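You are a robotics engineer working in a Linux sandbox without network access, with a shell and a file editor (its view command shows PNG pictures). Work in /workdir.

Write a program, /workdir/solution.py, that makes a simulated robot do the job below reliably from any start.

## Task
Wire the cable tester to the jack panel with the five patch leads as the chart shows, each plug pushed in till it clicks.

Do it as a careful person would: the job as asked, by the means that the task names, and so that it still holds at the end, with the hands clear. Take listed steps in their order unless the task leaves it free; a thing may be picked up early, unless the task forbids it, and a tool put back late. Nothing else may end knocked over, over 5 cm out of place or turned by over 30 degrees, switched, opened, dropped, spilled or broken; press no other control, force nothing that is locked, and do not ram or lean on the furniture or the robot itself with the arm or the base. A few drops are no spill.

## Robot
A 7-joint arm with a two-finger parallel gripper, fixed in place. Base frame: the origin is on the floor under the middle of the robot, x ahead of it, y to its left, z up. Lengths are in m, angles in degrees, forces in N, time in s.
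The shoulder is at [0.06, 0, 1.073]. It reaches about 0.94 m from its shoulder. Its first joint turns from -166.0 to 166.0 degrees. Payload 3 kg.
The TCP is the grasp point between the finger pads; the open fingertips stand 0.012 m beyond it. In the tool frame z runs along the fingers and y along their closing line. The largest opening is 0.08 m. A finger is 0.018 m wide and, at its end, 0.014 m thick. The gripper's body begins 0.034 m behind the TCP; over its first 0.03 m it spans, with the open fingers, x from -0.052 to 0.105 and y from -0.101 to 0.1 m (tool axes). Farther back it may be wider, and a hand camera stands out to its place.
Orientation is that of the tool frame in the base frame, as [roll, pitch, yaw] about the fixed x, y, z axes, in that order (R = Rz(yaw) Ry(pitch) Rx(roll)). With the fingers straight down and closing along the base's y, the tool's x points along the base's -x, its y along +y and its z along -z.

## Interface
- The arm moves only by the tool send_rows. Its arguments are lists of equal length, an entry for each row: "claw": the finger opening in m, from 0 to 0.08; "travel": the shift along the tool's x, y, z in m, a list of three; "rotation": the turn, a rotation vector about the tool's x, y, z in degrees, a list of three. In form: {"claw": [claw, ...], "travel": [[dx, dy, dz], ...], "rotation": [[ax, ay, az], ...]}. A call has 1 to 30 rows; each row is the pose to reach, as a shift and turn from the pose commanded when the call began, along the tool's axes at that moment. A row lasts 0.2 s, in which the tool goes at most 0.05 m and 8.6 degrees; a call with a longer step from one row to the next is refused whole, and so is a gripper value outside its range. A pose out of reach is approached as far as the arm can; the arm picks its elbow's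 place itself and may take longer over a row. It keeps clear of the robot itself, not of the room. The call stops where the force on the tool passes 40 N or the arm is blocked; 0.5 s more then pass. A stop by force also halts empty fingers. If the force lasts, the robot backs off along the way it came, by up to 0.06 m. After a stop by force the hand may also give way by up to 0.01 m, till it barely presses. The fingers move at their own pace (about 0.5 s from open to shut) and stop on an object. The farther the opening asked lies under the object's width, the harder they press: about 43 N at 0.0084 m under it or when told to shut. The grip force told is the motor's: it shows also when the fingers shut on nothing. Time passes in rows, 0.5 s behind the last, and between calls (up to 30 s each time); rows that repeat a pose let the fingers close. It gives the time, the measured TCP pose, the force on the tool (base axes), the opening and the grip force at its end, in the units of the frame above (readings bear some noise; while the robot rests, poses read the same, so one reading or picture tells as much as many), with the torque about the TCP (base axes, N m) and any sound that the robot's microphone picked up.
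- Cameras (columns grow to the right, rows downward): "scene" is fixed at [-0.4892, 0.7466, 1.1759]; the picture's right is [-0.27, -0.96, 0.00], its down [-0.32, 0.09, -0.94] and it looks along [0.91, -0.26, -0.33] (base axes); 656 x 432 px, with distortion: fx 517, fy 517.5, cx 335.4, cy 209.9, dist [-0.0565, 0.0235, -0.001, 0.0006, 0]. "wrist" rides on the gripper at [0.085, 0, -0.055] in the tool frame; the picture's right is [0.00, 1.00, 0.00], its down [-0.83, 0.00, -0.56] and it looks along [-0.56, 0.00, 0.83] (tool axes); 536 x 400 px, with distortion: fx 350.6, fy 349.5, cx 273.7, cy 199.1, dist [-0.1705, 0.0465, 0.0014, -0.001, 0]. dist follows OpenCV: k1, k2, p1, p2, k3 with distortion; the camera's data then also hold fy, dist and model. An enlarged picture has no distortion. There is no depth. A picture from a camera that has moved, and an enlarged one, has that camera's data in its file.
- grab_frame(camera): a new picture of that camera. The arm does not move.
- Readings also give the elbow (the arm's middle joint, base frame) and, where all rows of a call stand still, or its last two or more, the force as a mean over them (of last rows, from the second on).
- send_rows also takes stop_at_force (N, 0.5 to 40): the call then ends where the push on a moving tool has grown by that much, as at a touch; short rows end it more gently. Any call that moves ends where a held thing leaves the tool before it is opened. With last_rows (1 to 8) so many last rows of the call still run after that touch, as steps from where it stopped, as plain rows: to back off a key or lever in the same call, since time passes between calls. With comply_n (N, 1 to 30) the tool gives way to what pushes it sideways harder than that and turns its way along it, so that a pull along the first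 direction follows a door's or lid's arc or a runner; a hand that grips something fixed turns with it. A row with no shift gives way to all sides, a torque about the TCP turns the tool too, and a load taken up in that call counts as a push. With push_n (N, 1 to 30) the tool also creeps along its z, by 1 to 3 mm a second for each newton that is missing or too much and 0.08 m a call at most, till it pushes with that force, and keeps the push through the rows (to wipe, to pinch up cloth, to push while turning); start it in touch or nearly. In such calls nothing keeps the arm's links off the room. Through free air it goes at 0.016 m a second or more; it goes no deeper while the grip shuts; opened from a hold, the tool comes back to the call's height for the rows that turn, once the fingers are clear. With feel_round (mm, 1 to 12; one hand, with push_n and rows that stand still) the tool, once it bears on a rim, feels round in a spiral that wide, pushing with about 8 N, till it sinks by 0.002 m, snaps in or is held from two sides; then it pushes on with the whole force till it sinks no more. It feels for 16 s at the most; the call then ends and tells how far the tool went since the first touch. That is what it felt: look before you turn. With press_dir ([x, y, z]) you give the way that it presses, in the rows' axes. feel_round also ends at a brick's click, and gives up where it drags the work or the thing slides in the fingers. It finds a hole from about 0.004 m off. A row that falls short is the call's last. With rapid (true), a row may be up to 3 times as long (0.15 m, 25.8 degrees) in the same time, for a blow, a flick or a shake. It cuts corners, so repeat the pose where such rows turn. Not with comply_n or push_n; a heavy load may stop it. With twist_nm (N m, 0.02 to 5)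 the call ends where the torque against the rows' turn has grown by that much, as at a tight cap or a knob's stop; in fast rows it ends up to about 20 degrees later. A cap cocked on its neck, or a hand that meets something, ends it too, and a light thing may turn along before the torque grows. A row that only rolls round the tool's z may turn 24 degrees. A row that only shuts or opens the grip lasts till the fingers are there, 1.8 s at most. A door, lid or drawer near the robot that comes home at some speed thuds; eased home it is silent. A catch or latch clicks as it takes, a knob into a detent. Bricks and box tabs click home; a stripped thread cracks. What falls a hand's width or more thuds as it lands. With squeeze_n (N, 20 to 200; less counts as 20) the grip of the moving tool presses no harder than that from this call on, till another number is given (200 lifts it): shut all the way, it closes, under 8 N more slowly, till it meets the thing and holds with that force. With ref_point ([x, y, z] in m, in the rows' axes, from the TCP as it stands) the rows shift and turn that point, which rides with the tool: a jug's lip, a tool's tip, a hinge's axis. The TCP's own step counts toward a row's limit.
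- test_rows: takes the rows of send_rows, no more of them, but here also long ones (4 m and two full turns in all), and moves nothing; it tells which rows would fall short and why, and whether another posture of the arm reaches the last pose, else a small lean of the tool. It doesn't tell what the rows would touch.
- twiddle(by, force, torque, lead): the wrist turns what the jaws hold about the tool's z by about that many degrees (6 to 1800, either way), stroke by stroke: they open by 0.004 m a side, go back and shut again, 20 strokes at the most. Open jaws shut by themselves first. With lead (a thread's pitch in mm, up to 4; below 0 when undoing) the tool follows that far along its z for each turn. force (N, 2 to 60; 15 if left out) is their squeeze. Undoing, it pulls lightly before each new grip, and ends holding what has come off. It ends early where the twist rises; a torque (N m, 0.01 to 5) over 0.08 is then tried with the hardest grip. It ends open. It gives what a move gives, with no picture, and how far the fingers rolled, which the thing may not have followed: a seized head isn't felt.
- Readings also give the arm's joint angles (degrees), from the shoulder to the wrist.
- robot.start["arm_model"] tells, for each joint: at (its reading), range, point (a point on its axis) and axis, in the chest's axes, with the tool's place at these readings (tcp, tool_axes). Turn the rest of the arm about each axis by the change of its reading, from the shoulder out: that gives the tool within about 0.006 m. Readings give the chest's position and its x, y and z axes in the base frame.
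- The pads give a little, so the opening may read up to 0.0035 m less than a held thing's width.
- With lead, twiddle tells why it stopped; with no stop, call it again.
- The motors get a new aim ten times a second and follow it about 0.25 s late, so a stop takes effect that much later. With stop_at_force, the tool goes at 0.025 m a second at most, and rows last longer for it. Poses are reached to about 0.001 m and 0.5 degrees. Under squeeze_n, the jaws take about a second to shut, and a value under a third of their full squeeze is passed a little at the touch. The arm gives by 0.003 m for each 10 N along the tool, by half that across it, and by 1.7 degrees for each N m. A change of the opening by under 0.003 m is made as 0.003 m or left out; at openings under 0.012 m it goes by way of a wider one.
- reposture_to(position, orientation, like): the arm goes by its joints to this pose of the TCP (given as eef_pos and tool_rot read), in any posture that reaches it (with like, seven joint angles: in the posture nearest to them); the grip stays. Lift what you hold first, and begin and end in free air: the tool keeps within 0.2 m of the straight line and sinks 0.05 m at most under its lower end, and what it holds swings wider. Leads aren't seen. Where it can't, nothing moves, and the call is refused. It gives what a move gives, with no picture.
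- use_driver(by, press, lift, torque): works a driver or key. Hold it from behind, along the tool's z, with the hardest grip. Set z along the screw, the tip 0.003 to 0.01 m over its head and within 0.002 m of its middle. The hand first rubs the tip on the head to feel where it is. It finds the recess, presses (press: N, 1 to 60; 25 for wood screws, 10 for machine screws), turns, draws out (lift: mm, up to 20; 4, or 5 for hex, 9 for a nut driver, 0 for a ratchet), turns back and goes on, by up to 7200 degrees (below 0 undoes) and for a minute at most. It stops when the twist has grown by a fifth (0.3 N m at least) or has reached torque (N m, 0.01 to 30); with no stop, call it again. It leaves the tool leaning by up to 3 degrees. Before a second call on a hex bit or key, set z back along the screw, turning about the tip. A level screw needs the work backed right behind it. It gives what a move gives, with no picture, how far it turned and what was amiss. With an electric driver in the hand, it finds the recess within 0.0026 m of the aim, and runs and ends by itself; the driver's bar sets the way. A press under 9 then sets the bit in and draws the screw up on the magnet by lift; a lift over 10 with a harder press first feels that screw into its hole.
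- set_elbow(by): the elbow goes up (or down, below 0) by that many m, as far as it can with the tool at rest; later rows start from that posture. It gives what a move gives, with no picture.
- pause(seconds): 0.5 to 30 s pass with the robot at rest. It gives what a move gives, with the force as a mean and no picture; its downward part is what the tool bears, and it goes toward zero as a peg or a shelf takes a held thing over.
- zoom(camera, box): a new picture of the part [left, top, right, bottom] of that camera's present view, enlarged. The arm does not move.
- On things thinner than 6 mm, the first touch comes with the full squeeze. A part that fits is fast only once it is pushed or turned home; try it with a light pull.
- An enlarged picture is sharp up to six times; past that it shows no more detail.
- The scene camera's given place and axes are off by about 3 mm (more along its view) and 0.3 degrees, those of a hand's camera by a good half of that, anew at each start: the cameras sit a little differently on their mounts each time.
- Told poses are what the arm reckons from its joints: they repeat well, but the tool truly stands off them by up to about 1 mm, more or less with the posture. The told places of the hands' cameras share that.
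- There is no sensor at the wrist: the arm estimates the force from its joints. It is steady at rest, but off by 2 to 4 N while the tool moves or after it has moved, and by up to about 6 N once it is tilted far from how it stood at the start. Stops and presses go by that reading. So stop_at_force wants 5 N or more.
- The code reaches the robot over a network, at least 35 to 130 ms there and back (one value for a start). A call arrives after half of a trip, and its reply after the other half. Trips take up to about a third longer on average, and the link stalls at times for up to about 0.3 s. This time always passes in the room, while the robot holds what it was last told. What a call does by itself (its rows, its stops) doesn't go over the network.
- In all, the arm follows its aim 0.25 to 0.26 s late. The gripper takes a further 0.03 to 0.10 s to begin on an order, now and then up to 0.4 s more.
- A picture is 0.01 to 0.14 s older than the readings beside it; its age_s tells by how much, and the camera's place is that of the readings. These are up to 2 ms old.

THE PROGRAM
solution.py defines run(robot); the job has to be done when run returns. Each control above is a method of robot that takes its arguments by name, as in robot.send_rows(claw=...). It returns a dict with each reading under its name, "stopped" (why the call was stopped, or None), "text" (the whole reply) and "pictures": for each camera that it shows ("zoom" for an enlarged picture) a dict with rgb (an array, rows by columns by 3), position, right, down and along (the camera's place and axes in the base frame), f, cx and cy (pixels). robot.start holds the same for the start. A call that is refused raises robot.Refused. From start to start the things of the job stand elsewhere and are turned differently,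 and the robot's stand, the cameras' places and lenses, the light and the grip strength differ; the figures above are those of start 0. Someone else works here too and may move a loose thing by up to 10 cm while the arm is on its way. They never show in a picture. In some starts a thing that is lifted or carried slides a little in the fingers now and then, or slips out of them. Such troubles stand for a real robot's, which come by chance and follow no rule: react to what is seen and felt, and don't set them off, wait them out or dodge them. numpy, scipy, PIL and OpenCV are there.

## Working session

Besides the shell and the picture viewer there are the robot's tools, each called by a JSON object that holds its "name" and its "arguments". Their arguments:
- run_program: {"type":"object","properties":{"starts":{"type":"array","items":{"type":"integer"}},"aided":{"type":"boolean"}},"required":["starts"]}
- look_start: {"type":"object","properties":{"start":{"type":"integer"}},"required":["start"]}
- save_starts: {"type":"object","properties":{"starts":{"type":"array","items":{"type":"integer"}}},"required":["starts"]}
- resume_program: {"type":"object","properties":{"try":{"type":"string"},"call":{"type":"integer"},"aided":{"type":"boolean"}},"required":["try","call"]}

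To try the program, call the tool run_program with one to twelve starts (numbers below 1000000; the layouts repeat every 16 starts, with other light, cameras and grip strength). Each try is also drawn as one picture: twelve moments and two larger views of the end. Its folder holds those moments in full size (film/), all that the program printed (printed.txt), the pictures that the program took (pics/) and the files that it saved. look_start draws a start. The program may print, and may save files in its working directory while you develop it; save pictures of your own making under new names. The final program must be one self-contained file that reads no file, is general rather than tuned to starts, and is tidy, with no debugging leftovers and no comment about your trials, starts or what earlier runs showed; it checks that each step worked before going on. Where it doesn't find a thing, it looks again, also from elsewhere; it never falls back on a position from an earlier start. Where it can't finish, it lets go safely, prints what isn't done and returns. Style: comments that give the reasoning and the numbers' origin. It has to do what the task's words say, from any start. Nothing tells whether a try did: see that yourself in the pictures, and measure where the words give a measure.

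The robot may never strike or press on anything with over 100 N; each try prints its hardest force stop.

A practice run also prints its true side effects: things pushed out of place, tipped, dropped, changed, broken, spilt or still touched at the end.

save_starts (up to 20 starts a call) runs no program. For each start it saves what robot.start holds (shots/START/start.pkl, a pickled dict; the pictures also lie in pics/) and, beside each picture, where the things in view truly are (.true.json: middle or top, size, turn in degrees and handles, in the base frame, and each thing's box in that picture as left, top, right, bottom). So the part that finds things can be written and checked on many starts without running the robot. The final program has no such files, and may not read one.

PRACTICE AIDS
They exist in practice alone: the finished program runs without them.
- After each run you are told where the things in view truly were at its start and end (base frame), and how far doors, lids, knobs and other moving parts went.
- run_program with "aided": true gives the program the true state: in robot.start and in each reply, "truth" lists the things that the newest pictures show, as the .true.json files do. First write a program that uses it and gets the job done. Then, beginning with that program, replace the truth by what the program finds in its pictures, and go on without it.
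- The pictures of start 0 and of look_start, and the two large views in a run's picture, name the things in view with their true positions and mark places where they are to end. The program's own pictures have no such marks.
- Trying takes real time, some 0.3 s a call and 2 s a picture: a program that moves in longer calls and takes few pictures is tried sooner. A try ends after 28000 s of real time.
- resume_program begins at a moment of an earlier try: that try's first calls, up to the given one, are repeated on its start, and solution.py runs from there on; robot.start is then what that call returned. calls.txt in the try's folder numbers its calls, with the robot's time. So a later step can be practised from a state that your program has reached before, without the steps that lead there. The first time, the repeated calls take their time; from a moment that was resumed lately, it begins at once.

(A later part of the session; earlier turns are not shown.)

```bash
cd /workdir && cat runs/049_start28/log.txt | cut -c1-220; ls runs/049_start28/pics | head -40 | tr '\n' ' '
```

```text
[82s #1 c2] => 150 [-9, 66, 41] y45 tNone None [-130, 40, -1] y150 t82 [0.772, 0.793] [-65, 93, -34] y180 t99 [0.738, 0.759]
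[84s #2 c4] => 100 [-23, 55, 49] y45 tNone None [-119, 51, 9] y100 t82 [0.782, 0.802] [-66, 93, -37] y180 t90 [0.74, 0.753]
[87s #3 c6] => 50 [-99, -21, 20] y45 tNone None [-99, 69, 9] y50 t82 [0.782, 0.802] [-66, 82, -33] y43 t90 [0.74, 0.759]
[90s #4 c8] => 0 [-143, 15, 12] y45 tNone None [-61, 72, 4] y1 t97 [0.777, 0.796] [-62, 81, -33] y15 t90 [0.74, 0.759]
[93s #5 c12]   in hand [-1.1  0.2  2.3] tilt 97 yaw 1 w 0.0137
[93s #5 c13] STOPPED send_rows ['push_n', 'feel_round', 'press_dir'] stopped in row 3: it sank and bears again, or is held from two sides; the commanded pose is now the measured one [-1.4, 0.1, 0.3] [0.3518, 0.3713, 0.79
[98s #5 c13]   push 30 4 True [26.  -0.2 -0.1] [75,27,-13,130,136,-2,-118] 
[102s #5 c16]   short [-151.   10.   84.] 25 [24,10,40,124,163,-33,-158]
[115s #9 c24] survey 3 seated yT  | r[-148,196]h169 r[-137,251]h167 y[-63,79]h17 b[-108,-386]h-174 b[-102,-441]h-174 w[-55,-208]h-105 w[-106,-205]h-105 g[-97,-527]h165 g[-112,-581]h165
[115s #10 c25] => end [-107, 11, 13] y45 tNone None [-11, 73, 2] y-0 t91 [0.778, 0.792] [-62, 80, -34] y13 t90 [0.74, 0.759]
069_wrist.json 069_wrist.png 071_scene.json 071_scene.png 072_wrist.json 072_wrist.png 073_scene.json 073_scene.png 075_scene.json 075_scene.png 076_wrist.json 076_wrist.png 077_scene.json 077_scene.png 079_scene.json 079_scene.png 080_wrist.json 080_wrist.png 081_scene.json 081_scene.png 083_scene.json 083_scene.png 084_wrist.json 084_wrist.png 085_scene.json 085_scene.png 089_wrist.json 089_wrist.png 097_wrist.json 097_wrist.png 098_wrist.json 098_wrist.png 100_wrist.json 100_wrist.png 104_wrist.json 104_wrist.png 105_scene.json 105_scene.png 106_wrist.json 106_wrist.png 
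```

```bash
cd /workdir && cat mk.sh && wc -l dev/p*.py
```

```text
#!/bin/sh
# ./mk.sh [extra dev files...] : solution.py = p1..p8 + extras
cd /workdir; cat dev/p[1-9]_*.py > dev/lib.py; cat dev/lib.py > solution.py
for f in "$@"; do cat dev/$f.py >> solution.py; done
python -m py_compile solution.py
  199 dev/p1_geom.py
  236 dev/p2_arm.py
  104 dev/p3_boxes.py
   79 dev/p4_plan.py
  223 dev/p5_see.py
  105 dev/p6_chart.py
  344 dev/p7_choose.py
  483 dev/p8_job.py
 1773 total
```

```bash
cd /workdir && cat dev/p8_job.py
```

```text
# ----------------------------------------------------------------- the job

TRAVEL_Z = 0.93   # TCP height at which the hand, leaning or not, clears both boxes
BETWEEN_PLUGS = 0.024  # an opening with which the fingers fit between plugs in their jacks
PUSH_FORCE = 30   # N, the most that the arm keeps up by itself
# (pitch in degrees, spiral in mm) for each push. A plug that lay on a cord is
# held nose up or down and jams; each push straightens it by some 4 degrees.
PUSHES = ((0, 4), (0, 7), (8, 6), (-7, 7))
PATIENCE = 4      # rounds for a lead's free end before the lead is laid anew
ROUNDS = 70       # ten plugs, and ample to spare for shifting and second tries


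class NothingToTake(Trouble):
    """The pictures show no way to go on."""


class Job:
    def __init__(self, robot):
        self.robot, self.arm = robot, Arm(robot)
        self.bench = None
        self.calibrated = False
        self.held = None  # the pinch in which a plug is held
        # What has been tried, so as to try otherwise: for each lead its layings,
        # and the rounds spent on its free end since the last of them.
        self.laid = collections.defaultdict(list)
        self.spent = collections.Counter()

    # Finding the boxes and the chart.

    def look_from(self, pose):
        self.arm.claw = OPEN  # keeps the fingers at the picture's sides
        self.arm.travel(pose.pulled_in(0.33, 0.72))
        self.arm.unwind()
        self.calibrated = self.calibrated or self.arm.calibrate()
        return self.arm.look()

    def tester_views(self):
        """Pictures toward the tester: where the fixed camera shows it, else all round."""
        def glimpses():
            yield tester_glimpse(View(self.robot.start["pictures"]["scene"]))
            for bearing in (0, 45, 90, -45, -90):
                ground = SHOULDER * (1, 1, 0) + 0.55 * level(bearing) + BENCH_Z * UP
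                yield tester_glimpse(self.look_from(camera_pose(ground, bearing, 0.5)))

        for place in glimpses():
            for aside in (0, -20, 20) if place is not None else ():
                yield self.look_from(camera_pose(place, bearing_of(place) + aside, 0.38))

    def find_tester(self):
        tester = Box("tester", 5, 0.101, 0.10, 0.062)
        for view in self.tester_views():
            place = tester_glimpse(view)
            if place is not None and place_tester(tester, view, place) > 0.5:
                tester.search(view, grid(span(0.01, 0.002), span(0.012, 0.0015), [0.0]), span(5, 1), 1.0)
                if np.median(tester.fit(view)) > 0.4:
                    return tester
        raise Trouble("the tester was not found")

    def find_panel(self, tester):
        """The panel stands in line with the tester, on its right."""
        panel = Box("panel", 6, 0.113, 0.05, 0.049)
        for y, distance in ((-0.2, 0.36), (-0.3, 0.36), (-0.25, 0.42)):
            view = self.look_from(camera_pose(tester.point(y=y), tester.heading, distance))
            panel.origin, panel.heading = tester.point(y=-0.3), tester.heading
            panel.search(view, grid(span(0.03, 0.002), span(0.09, 0.0015), [0.0]), span(6, 2), 1.0)
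            # One jack astray, five bezels would still fit; so the worst one decides.
            if panel.fit(view).min() > 0.3:
                return panel
        raise Trouble("the jack panel was not found")

    def find_chart(self, tester):
        """The chart stands behind the boxes."""
        for y, height in itertools.product((-0.12, -0.04, -0.2), (0.11, 0.14)):
            chart = read_chart(self.look_from(
                camera_pose(tester.point(0.28, y, height), tester.heading, 0.42, 22)))
            if chart:
                return chart
        raise Trouble("the chart could not be read")

    def measure(self, box):
        """Fit the jacks from close by, as a plug has only a millimetre or two of play."""
        for aside in (0.0, 0.02, -0.02):
            pose = Pose(box.point(-0.085, aside, 0.085), box.heading, 15).unwound()
            self.arm.travel(pose.at_height(0.97))
            self.arm.move(pose)
            met = box.fit(self.arm.look())
            self.arm.move(pose.at_height(0.97))
            if np.median(met) > 0.7:
                return
        raise Trouble(f"the jacks of the {box.name} could not be made out")

    def get_bearings(self):
        tester = self.find_tester()
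        panel = self.find_panel(tester)
        chart = self.find_chart(tester)
        for box in (tester, panel):
            self.measure(box)
        self.bench = Bench(tester, panel, chart)

    # Looking for the leads.

    def sight_from(self, pose):
        view = self.look_from(pose)
        return self.bench.sight(view, self.arm.pose, self.arm.width)

    def overview(self, *places):
        """Sights of these places (x, y in the tester's axes), the nearest end first."""
        targets = sorted((self.bench.tester.point(x, y, -JACK_HEIGHT) for x, y in places), key=bearing_of)
        if bearing_of(self.arm.pose.position) > bearing_of(np.mean(targets, 0)):
            targets.reverse()
        return [self.sight_from(camera_pose(t, bearing_of(t), 0.42, -5)) for t in targets]

    def check_jacks(self, sights):
        """Strike off any plug that has been pulled out again; in doubt, a close look decides."""
        bench = self.bench
        for end in list(bench.seated):
            if not any(bench.shown_in(*end, sight, 0.15) for sight in sights):
                close = self.sight_from(camera_pose(bench.seat(*end), end[1].heading, 0.26, -8))
                if not bench.shown_in(*end, close, 0.4):
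                    del bench.seated[end]

    def survey(self):
        """Look over the whole bench; from further places too while a plug is missing."""
        bench = self.bench
        sights = self.overview((-0.05, 0.3), (-0.05, -0.11), (-0.05, -0.5))
        self.check_jacks(sights)
        bench.take_in(sights)
        for places in (((-0.12, -0.3), (-0.12, 0.1)), ((0.1, 0.3), (0.1, -0.56))):
            if len(bench.plugs) + len(bench.seated) < 2 * len(NAMES):
                bench.take_in(bench.sights + self.overview(*places))

    def look_closely(self, plug, heading):
        """The plug as it lies now, seen from just above; None if it is not there."""
        arm, bench = self.arm, self.bench
        outward = bearing_of(plug.middle)
        poses = [camera_pose(plug.middle, h, distance, tilt) for h, distance, tilt in
                 ((heading, 0.22, -8), (outward, 0.24, -5), (outward, 0.27, 12))]
        pose = next((p for p in poses if bench.hand_fits(p, OPEN, 0.015)), None)
        if pose is None:
            return plug
        arm.travel(pose.at_height(max(pose.position[2], TRAVEL_Z)))
        arm.unwind()
        arm.move(pose)
        sight = bench.sight(arm.look(), arm.pose, arm.width)
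        bench.plan = Plan(bench.tester, bench.sights + [sight])
        seen = sight.plug_near(plug.colour, plug.middle)
        if seen and np.linalg.norm(seen.middle - plug.middle) < 0.012:
            seen.colour = plug.colour
            return seen
        # Lying against its partner, a plug has no clear outline; but it is still there.
        body = plug.middle + grid(span(0.009, 0.003), span(0.003, 0.003), [0.0]) @ plug.axes.T
        return plug if alike(sight.labels_at(body), plug.colour).mean() > 0.9 else None

    # Handling a plug.

    def holds(self, widths):
        return widths[0] < self.arm.width < widths[1]

    def take(self, pinch):
        """Come down from above, gently at the last, and close the fingers."""
        arm, pose, name = self.arm, pinch.pose, NAMES[pinch.plug.colour]
        over = [pose.shifted(height * UP) for height in (0.08, 0.06, 0.045, 0.032, 0.022)]
        self.bench.failed.append(pose)  # till it has worked
        arm.claw = pinch.claw
        arm.rise(TRAVEL_Z)
        arm.travel(Pose(pose.position, pose.heading, pose.tilt).at_height(TRAVEL_Z).pulled_in(0.0, 0.75))
        arm.unwind()
        if not (arm.can_reach(over[0], over[-1], pose) and arm.move(*over)):
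            raise Trouble(f"the {name} plug is out of reach")
        arm.settle(over[-1], 0.001)
        arm.move(pose, step=0.0025, stop_at_force=7)
        if pose.roll and arm.pose.near(pose, 0.007, 2.0):
            # The lower finger stands on the bench and rises as it closes; the hand follows down.
            arm.set_claw(HELD_AT_ALL[1])
            arm.move(pose, step=0.0025, stop_at_force=7)
        if not arm.pose.near(pose, 0.003, 2.0):
            raise Trouble(f"the fingers did not get down beside the {name} plug")
        arm.set_claw(0.0)
        if not self.holds(HELD_CORD if pinch.on_cord else HELD_AT_ALL):
            raise Trouble(f"the fingers missed the {name} plug")
        self.bench.failed.pop()
        self.held = pinch

    def take_flat(self, pinch):
        """Take a plug by its sides; where it stands on an edge, with the hand rolled."""
        self.take(pinch)
        if self.arm.width < HELD_FLAT[1]:
            return
        for roll in (ROLL, -ROLL):
            rolled = Pinch(pinch.plug, ROLLED_GRIP, pinch.skew, roll=roll)
            if not self.holds(HELD_FLAT) and self.bench.fits(rolled):
                self.let_go(rolled.claw)
                with contextlib.suppress(Trouble):  # the hand's low end may come down on a lead
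                    self.take(rolled)
        if self.held is None:
            self.let_go(self.arm.width + 0.012)
            self.take(pinch)

    def carry(self, *way):
        """Falling short of a way point does no harm; losing the plug or meeting something does."""
        arm, width = self.arm, self.arm.width
        arm.move(*way, step=0.025, turn=6.0)
        if arm.width < width / 2:
            name, self.held = NAMES[self.held.plug.colour], None
            raise Trouble(f"the {name} plug slipped out of the fingers")
        if arm.reply["stopped"]:
            raise Trouble(f"the arm was stopped: {arm.reply['stopped']}")

    def let_go(self, claw):
        """Open and draw back along the fingers, then rise."""
        arm = self.arm
        arm.set_claw(claw)
        self.held = None
        back = arm.pose.shifted(-0.03 * arm.axes[:, 2])
        arm.move(back, back.at_height(max(back.position[2], TRAVEL_Z)))
        arm.rise(TRAVEL_Z)

    def set_down(self, pose):
        self.carry(pose.shifted(0.02 * UP))
        self.arm.move(pose.shifted(0.002 * UP), step=0.004, stop_at_force=6)
        self.let_go(self.arm.width + 0.012)

    def take_for_wiring(self, plug):
        """True with the plug in the fingers, False if it has only been moved to a better place."""
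        bench, planned = self.bench, self.bench.approach(plug)[0].pose
        seen = self.look_closely(plug, planned.heading)
        pinch, shift = bench.approach(seen) if seen else (None, None)
        if pinch is None:
            bench.failed.append(planned)
            raise Trouble(f"the {NAMES[plug.colour]} plug "
                          + ("cannot be gripped where it lies" if seen else "is not where it was"))
        if shift is None:
            self.take_flat(pinch)
            return True
        self.take(pinch)
        up, over, down = pinch.shift_way(shift)
        self.carry(up, over)
        self.set_down(down)
        return False

    def lay(self, laying):
        """Lift the lead till it hangs free, which untwists it, and lay it down."""
        arm, bench = self.arm, self.bench
        self.laid[self.held.plug.colour].append(laying)
        low = arm.pose.at_height(BENCH_Z + 0.11)
        upright = Pose(low.position, low.heading)
        self.carry(low, upright.at_height(BENCH_Z + 0.21).pulled_in(0.34, 0.72),
                   upright.at_height(BENCH_Z + HANG_HEIGHT + 0.01).pulled_in(0.36, 0.58))
        hanging, *down = [bench.holding(*place) for place in laying.way()]
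        self.carry(*round_the_base(arm.pose, hanging))
        arm.unwind()
        self.robot.pause(seconds=2)  # the swinging dies down
        self.carry(*down)

    def plug_in(self, box, side):
        """Push the held plug into its jack of this box till it clicks."""
        arm, bench, colour = self.arm, self.bench, self.held.plug.colour
        if not self.holds(HELD_FLAT):
            raise Trouble(f"the {NAMES[colour]} plug has turned in the fingers")
        ahead = level(box.heading)
        # 10 mm of air allow for a plug that has slid forward in the fingers.
        nose = bench.jack(colour, box) - 0.01 * ahead
        for pitch, spiral in PUSHES:
            middle = nose - NOSE_END * turned(box.heading, pitch)[:, 0]
            ready = self.held.grip.pose(middle, box.heading, pitch).unwound()
            self.carry(ready.shifted(-0.004 * ahead), ready)
            arm.settle(ready)
            if not arm.pose.near(ready, 0.002, 1.5):
                raise Trouble(f"the arm fell short of the {box.name}")
            if arm.push(ahead, PUSH_FORCE, spiral):
                bench.seated[colour, box] = side
                self.let_go(BETWEEN_PLUGS)
                return
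            self.carry(arm.pose.shifted(((ready.position - arm.pose.position) @ ahead - 0.004) * ahead))
        raise Trouble(f"the {NAMES[colour]} plug did not click into the {box.name}")

    def grip_in_jack(self, colour, box):
        arm = self.arm
        pinch = Pinch(Plug(colour, self.bench.seat(colour, box), box.heading), WIRING_GRIP, 0)
        back = pinch.pose.shifted(-0.03 * pinch.pose.axes[:, 2])
        arm.claw = BETWEEN_PLUGS
        arm.travel(back.at_height(TRAVEL_Z))
        arm.unwind()
        if not (arm.move(back) and arm.move(pinch.pose, step=0.0025, stop_at_force=7)):
            raise Trouble(f"the fingers did not get down beside the {NAMES[colour]} plug")
        arm.set_claw(0.0)
        if not self.holds(HELD_AT_ALL):
            raise Trouble(f"the fingers missed the {NAMES[colour]} plug")
        return pinch

    def unplug(self, colour, box):
        """Take a plug out of its jack again."""
        arm = self.arm
        pinch, tugged = self.grip_in_jack(colour, box), arm.tugged
        arm.move(pinch.pose.shifted(-0.03 * level(box.heading)), step=0.004)
        arm.tugged = tugged  # this pop was meant
        self.held = pinch
        del self.bench.seated[colour, box]

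    def press_home(self):
        """A tug may have drawn a plug out by less than the pictures show, so each is pushed again."""
        arm = self.arm
        arm.tugged = False
        ends = list(self.bench.seated)
        for colour, box in ends:
            with contextlib.suppress(Trouble):  # one that cannot be gripped does not hold up the rest
                gripped = self.grip_in_jack(colour, box).pose
                clicked = arm.push(level(box.heading), PUSH_FORCE, 1)
                # On a plug that was far out, the fingers reach the box before it is home.
                if not (clicked or arm.pose.near(gripped, 0.004, 10)) and ends.count((colour, box)) < 3:
                    ends.append((colour, box))
            self.let_go(BETWEEN_PLUGS)

    # The order of the work.

    def cheapest(self, choices):
        """Of (cost, colour, laying, ...) the best; a laying that has been tried costs more."""
        def cost(choice):
            base, colour, laying = choice[:3]
            return base + sum(4 + (old.chord == laying.chord) for old in self.laid[colour]
                              if (old.box, old.side) == (laying.box, laying.side))

        return min(choices, key=cost, default=None)

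    def park(self, sides):
        """Lay the held lead down beside the boxes. Let go before them, it would
        hang half over the bench's edge and might slide off."""
        bench, colour = self.bench, self.held.plug.colour
        choice = self.cheapest((cost, colour, laying) for side in sides
                               for cost, laying in bench.parkings(colour, side))
        if choice:
            laying = choice[2]
            self.lay(laying)
            self.set_down(bench.holding(*laying.end, BODY[2], laying.heading))

    def begin_lead(self):
        choice = self.cheapest((cost, plug.colour, laying, plug)
                               for cost, plug, laying in self.bench.openings())
        if choice is None:
            self.bench.failed.clear()  # with nothing else left, those are worth another try
            raise NothingToTake("no lead is in sight that could be taken")
        _, colour, laying, plug = choice
        self.spent[colour] = 0
        if self.take_for_wiring(plug):
            self.first_end(colour, laying)

    def first_end(self, colour, laying):
        if not self.holds(HELD_FLAT):
            self.park((-1, 1))
            raise Trouble(f"the {NAMES[colour]} plug lay on its side")
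        try:
            self.lay(laying)
            self.plug_in(laying.box, laying.side)
        except Trouble as trouble:
            if self.held and not isinstance(trouble, Caught):
                self.park([laying.side])
            raise

    def second_end(self, colour, box, side):
        arm, bench = self.arm, self.bench
        start, end = bench.tester.local(arm.pose.position)[1], bench.jack_y(colour, box)
        # High enough to pass over the plugs that are in already.
        self.carry(arm.pose.at_height(BENCH_Z + 0.12), bench.holding(-0.06, (start + end) / 2, 0.13, 0),
                   bench.holding(-0.05, end, 0.11, 0))
        self.plug_in(box, side)

    def finish_lead(self, colour):
        """Wire the free end; if it is not to be had, take the other out and lay the lead anew."""
        bench = self.bench
        first, = bench.ends_in(colour)
        side = bench.seated[colour, first]
        self.spent[colour] += 1
        free = next((plug for plug in bench.loose(colour) if bench.approach(plug)[0]), None)
        if free is None or self.spent[colour] > PATIENCE:
            # A lead with a twist in it may lie down better the other way.
            choice = self.cheapest((cost + 2 * (way != side), colour, laying) for way in (-1, 1)
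                                   for cost, laying in bench.layings(colour, way))
            if choice is None:
                raise NothingToTake(f"there is no room to lay the {NAMES[colour]} lead")
            self.spent[colour] = 0
            self.unplug(colour, first)
            self.first_end(colour, choice[2])
        elif self.take_for_wiring(free):
            if not self.holds(HELD_FLAT):
                self.spent[colour] = PATIENCE
                self.let_go(self.held.claw)
                raise Trouble(f"the {NAMES[colour]} plug lies on its side")
            self.second_end(colour, bench.panel if first is bench.tester else bench.tester, -side)

    def put_down(self):
        """Put what is held at the nearest free place before the boxes."""
        bench, pinch, here = self.bench, self.held, self.arm.pose
        colour = pinch.plug.colour
        heading, room = here.heading - pinch.grip.facing, bench.room(colour)
        spots = [Plug(colour, bench.on_mat(place), heading)
                 for place in grid([-0.08, -0.1, -0.12], np.arange(-0.6, 0.4, 0.02))]
        poses = {spot: Pose(pinch.grip.pose(spot.middle, heading).position, here.heading, pinch.pose.tilt)
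                 for spot in spots}
        spot = min(spots, key=lambda s: (not bench.hand_fits(poses[s], pinch.claw),
                                         not bench.free_place(s, room),
                                         np.linalg.norm(s.middle - here.position)))
        self.carry(here.at_height(max(here.position[2], BENCH_Z + 0.11)), poses[spot].shifted(0.1 * UP))
        self.set_down(poses[spot])

    def unhook(self):
        """A cord can catch on the ledge over a pad. It slips off when it pulls from the
        side, so the open hand goes gently both ways along the boxes, fingertips first."""
        arm, tester = self.arm, self.bench.tester

        def gently(pose):
            with contextlib.suppress(Caught):
                return arm.move(pose, step=0.025, stop_at_force=8)

        self.held = None
        arm.set_claw(arm.width + 0.012)
        for _ in range(3):
            low = Pose(tester.point(-0.1, tester.local(arm.pose.position)[1], 0.08), tester.heading).unwound()
            gently(arm.pose.at_height(low.position[2]))
            arm.claw = OPEN
            for side in (1, -1):
                rolled = Pose(low.position, low.heading, 0, 35 * side)
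                gently(rolled)
                gently(rolled.shifted(0.25 * side * tester.axes[:, 1]).pulled_in(0.33, 0.72))
            gently(low)
            # No cord that is in its jacks reaches this high.
            if gently(low.at_height(BENCH_Z + 0.36)):
                return

    def clear_hand(self, trouble):
        """After a trouble, get the hand empty and up in free air."""
        caught = isinstance(trouble, Caught)
        try:
            if self.held:
                self.put_down()
        except Trouble as further:
            caught |= isinstance(further, Caught)
        if not caught:
            with contextlib.suppress(Caught):
                return self.let_go(max(self.arm.claw, self.arm.width + 0.012))
        self.unhook()

    def missing(self):
        return [(colour, box) for colour in NAMES for box in self.bench.boxes
                if (colour, box) not in self.bench.seated]

    def wire_all(self):
        idle = 0
        for _ in range(ROUNDS):
            try:
                self.survey()
                begun = [colour for colour in NAMES if len(self.bench.ends_in(colour)) == 1]
                if begun:
                    self.finish_lead(begun[0])
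                elif self.missing():
                    self.begin_lead()
                elif self.arm.tugged:
                    self.press_home()
                else:
                    return
                idle = 0
            except (Trouble, self.robot.Refused) as trouble:
                idle = idle + 1 if isinstance(trouble, NothingToTake) else 0
                if idle == 3:
                    print(f"Giving up, as {trouble}.")
                    return
                print(f"Trying again, as {trouble}.")
                self.clear_hand(trouble)


def run(robot):
    job = Job(robot)
    try:
        job.get_bearings()
    except Trouble as trouble:
        print(f"Nothing is wired, as {trouble}.")
        return
    job.wire_all()
    for colour, box in job.missing():
        print(f"Not done: the {NAMES[colour]} lead is not in the {box.name}.")
    if not job.missing():
        print("All five leads are wired as the chart shows.")
```

```bash
cd /workdir && cat dev/p2_arm.py
```

```text
# ----------------------------------------------------------------- the arm

SHOULDER = np.array([0.06, 0.0, 1.073])
CAMERA_PLACE = np.array([0.085, 0.0, -0.055])  # tool axes, from the robot's data
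CAMERA_SLANT = 34.3                            # degrees between its view and the fingers
OPEN = 0.08
# From the arm's model: the wrist's centre lies 0.207 m behind the TCP and gets
# 0.79 m from the shoulder. The twist is the last joint's range, less a margin.
WRIST_BACK, WRIST_REACH = 0.207, 0.79
TWIST_RANGE = (-112.0, 205.0)


class Trouble(Exception):
    """A step did not work out; the message says which."""


class Caught(Trouble):
    """The force limit has stopped the arm; going on would only tug or push again."""


class Pose:
    """A pose of the hand. Its heading is never wrapped, so it also tells the
    way round that the wrist has to turn."""

    def __init__(self, position, heading, tilt=0.0, roll=0.0):
        self.position = np.array(position, float)
        self.heading, self.tilt, self.roll = float(heading), float(tilt), float(roll)

    @property
    def axes(self):
        return tool_axes(self.heading, self.tilt, self.roll)

    @property
    def twist(self):
        """The heading against the arm's own; the last joint follows this."""
        return self.heading - heading_of(self.position - SHOULDER)

    @property
    def reach_left(self):
        """How much farther the arm could stretch; none where the wrist cannot turn so."""
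        if not TWIST_RANGE[0] < self.twist < TWIST_RANGE[1]:
            return -np.inf
        return WRIST_REACH - np.linalg.norm(self.position - WRIST_BACK * self.axes[:, 2] - SHOULDER)

    def unwound(self):
        """The same pose with the heading that lies best in the wrist's range."""
        off = self.twist - np.mean(TWIST_RANGE)
        return Pose(self.position, self.heading + wrap(off) - off, self.tilt, self.roll)

    def pulled_in(self, nearest, farthest):
        """The pose moved, if need be, to between these distances from the robot's axis."""
        out = (self.position - SHOULDER) * (1, 1, 0)
        return self.shifted(unit(out) * np.clip(np.linalg.norm(out), nearest, farthest) - out)

    def shifted(self, by):
        return Pose(self.position + by, self.heading, self.tilt, self.roll)

    def at_height(self, z):
        return self.shifted((z - self.position[2]) * UP)

    def near(self, other, distance, angle):
        off = Rotation.from_matrix(self.axes.T @ other.axes).magnitude()
        return np.linalg.norm(other.position - self.position) < distance and np.degrees(off) < angle

    def toward(self, other, share):
        mix = lambda a, b: a + share * (b - a)
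        return Pose(mix(self.position, other.position), mix(self.heading, other.heading),
                    mix(self.tilt, other.tilt), mix(self.roll, other.roll))


def steps_between(a, b, step, turn):
    """Poses from a (left out) to b, at most `step` m and `turn` degrees apart."""
    angle = abs(b.heading - a.heading) + abs(b.tilt - a.tilt) + abs(b.roll - a.roll)
    n = int(np.ceil(max(np.linalg.norm(b.position - a.position) / step, angle / turn, 1e-6)))
    return [a.toward(b, (k + 1) / n) for k in range(n)]


def round_the_base(a, b):
    """Way points from a to b on an arc round the robot, which a chord might graze."""
    polar = lambda p: np.array([np.hypot(*(p - SHOULDER)[:2]), heading_of(p - SHOULDER)])
    first, last = polar(a.position), polar(b.position)
    n = int(abs(last[1] - first[1]) // 15) + 1
    way = [a.toward(b, (k + 1) / n) for k in range(n)]
    for pose, (radius, bearing) in zip(way, along(first, last, n + 1)[1:]):
        pose.position[:2] = (SHOULDER + radius * level(bearing))[:2]
    return way


def camera_pose(target, heading, distance, tilt=0.0):
    """The pose from which the hand's camera looks straight at `target`."""
    axes = tool_axes(heading, tilt)
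    slant = np.radians(CAMERA_SLANT)
    seen = CAMERA_PLACE + distance * np.array([-np.sin(slant), 0.0, np.cos(slant)])
    return Pose(target - axes @ seen, heading, tilt).unwound()


def bearing_of(point):
    return heading_of(point - SHOULDER)


def heard(reply):
    return re.findall(r"\w+", " ".join(re.findall(r"heard: (.*)", reply.get("text", ""))))


class Arm:
    """The robot's controls, in terms of poses in the base frame."""

    def __init__(self, robot):
        self.robot = robot
        self.pose = None
        self.camera_shift = np.zeros(3)  # tool axes
        self.tugged = False  # something may have pulled at a plug in its jack
        self.take(robot.start)
        self.claw = min(self.width, OPEN)

    def take(self, reply):
        """Keep the readings of a reply."""
        self.reply = reply
        self.axes = Rotation.from_euler("xyz", reply["tool_rot"], degrees=True).as_matrix()
        self.tugged |= "pop" in heard(reply)
        self.width = float(reply["width"])
        position = np.array(reply["eef_pos"], float)
        heading, roll, dip = Rotation.from_matrix(
            self.axes @ np.diag([-1.0, 1.0, -1.0])).as_euler("ZXY", degrees=True)
        # The last joint says how many turns the heading holds.
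        rough = heading_of(position - SHOULDER) - reply["joint angles"][6]
        self.pose = Pose(position, rough + wrap(heading - rough), -dip, roll)

    def check_force(self):
        if "passed its limit" in (self.reply["stopped"] or ""):
            self.tugged = True
            raise Caught("the hand has caught on something")

    def rows(self, poses):
        travel = [(self.axes.T @ (p.position - self.pose.position)).tolist() for p in poses]
        rotation = [Rotation.from_matrix(self.axes.T @ p.axes).as_rotvec(degrees=True).tolist()
                    for p in poses]
        return {"claw": [self.claw] * len(poses), "travel": travel, "rotation": rotation}

    def move(self, *way, step=0.04, turn=8.0, **options):
        """Go through the poses of `way`. False if the arm was stopped or fell short."""
        poses = []
        for a, b in zip((self.pose,) + way, way):
            poses += steps_between(a, b, step, turn)
        while poses:
            # A rotation vector ends at half a turn, so a call stays well under that.
            n = sum(1 for _ in itertools.takewhile(
                lambda p: abs(p.heading - self.pose.heading) < 150, poses[:28]))
            part, poses = poses[:n], poses[n:]
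            part = steps_between(self.pose, part[0], 0.048, 8.4) + part[1:]
            self.take(self.robot.send_rows(**self.rows(part), **options))
            self.check_force()
            if self.reply["stopped"] or not self.pose.near(part[-1], 0.006, 3.0):
                return False
        return True

    def can_reach(self, *way):
        poses = []
        for a, b in zip((self.pose,) + way, way):
            poses += steps_between(a, b, 1.0, 80.0)
        return "every row is in reach" in self.robot.test_rows(**self.rows(poses))["text"]

    def rise(self, z):
        """Go up to at least this height. A hand that leans toward the robot may
        run the arm into a joint's limit; it then straightens up on the way."""
        above = self.pose.at_height(max(self.pose.position[2], z))
        if not (self.pose.near(above, 0.003, 1.0) or self.move(above)):
            self.move(Pose(above.position, above.heading))

    def travel(self, pose):
        """Go round the robot to a pose high over the bench."""
        if not self.move(*round_the_base(self.pose, pose)):
            self.reposture(pose)

    def unwind(self):
        """Where the wrist or the shoulder is almost straight, the arm winds up its
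        third and fifth joints; left so, it would soon run into a joint's limit."""
        joints = self.reply["joint angles"]
        if max(abs(joints[2]), abs(joints[4])) > 25:
            self.reposture(self.pose)

    def reposture(self, pose):
        """Go to a pose by the joints, with the arm in one plane and the elbow up."""
        try:
            self.take(self.robot.reposture_to(
                position=pose.position.tolist(),
                orientation=Rotation.from_matrix(pose.axes).as_euler("xyz", degrees=True).tolist(),
                like=[bearing_of(pose.position), 0, 0, 130, 0, 50, -pose.twist]))
        except self.robot.Refused:
            return  # the next step starts from where the hand stands, and checks its own end
        self.check_force()

    def push(self, direction, force, spiral):
        """Creep ahead and feel for a hole; True if something clicked."""
        self.take(self.robot.send_rows(**self.rows([self.pose] * 3), push_n=force, feel_round=spiral,
                                       press_dir=(self.axes.T @ direction).tolist()))
        return "snap" in heard(self.reply)

    def settle(self, pose, within=0.0005):
        """Take out the millimetre by which a move misses its pose."""
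        for _ in range(2):
            if not self.pose.near(pose, within, 0.4):
                self.move(pose)

    def set_claw(self, claw):
        self.claw = min(claw, OPEN)
        self.take(self.robot.send_rows(**self.rows([self.pose] * 3)))

    def look(self):
        picture = self.robot.grab_frame(camera="wrist")["pictures"]["wrist"]
        return View(picture, self.axes @ self.camera_shift)

    def calibrate(self):
        """Find how the camera sits on its mount, from the fingers in its picture.

        Each black pad meets its grey finger in two straight edges that show
        against any background (their places were measured in pictures).
        """
        edges = []
        for side in (-1, 1):
            back, top = side * (self.width / 2 + 0.00944), side * (self.width / 2 + 0.008)
            edges += [((0.0087, back, -0.0026), (0.0087, back, 0.0094), (0, side, 0)),
                      ((0.0047, top, -0.0046), (-0.0063, top, -0.0046), (0, side, 0))]
        outline, view = Outline(edges, 0.0005), self.look()
        offsets = grid(*[span(0.006, 0.00075)] * 3)
        scores = edge_scores(view, outline, self.pose.position + offsets @ self.axes.T,
                             self.axes, 2.0)
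        offset, met = fit_outline(view, outline,
                                  lambda q: (self.pose.position + self.axes @ q, self.axes),
                                  offsets[scores.argmax()], [0.003] * 3, (4, 2, 2))
        if met.mean() < 0.85:
            return False
        self.camera_shift -= offset
        return True
```

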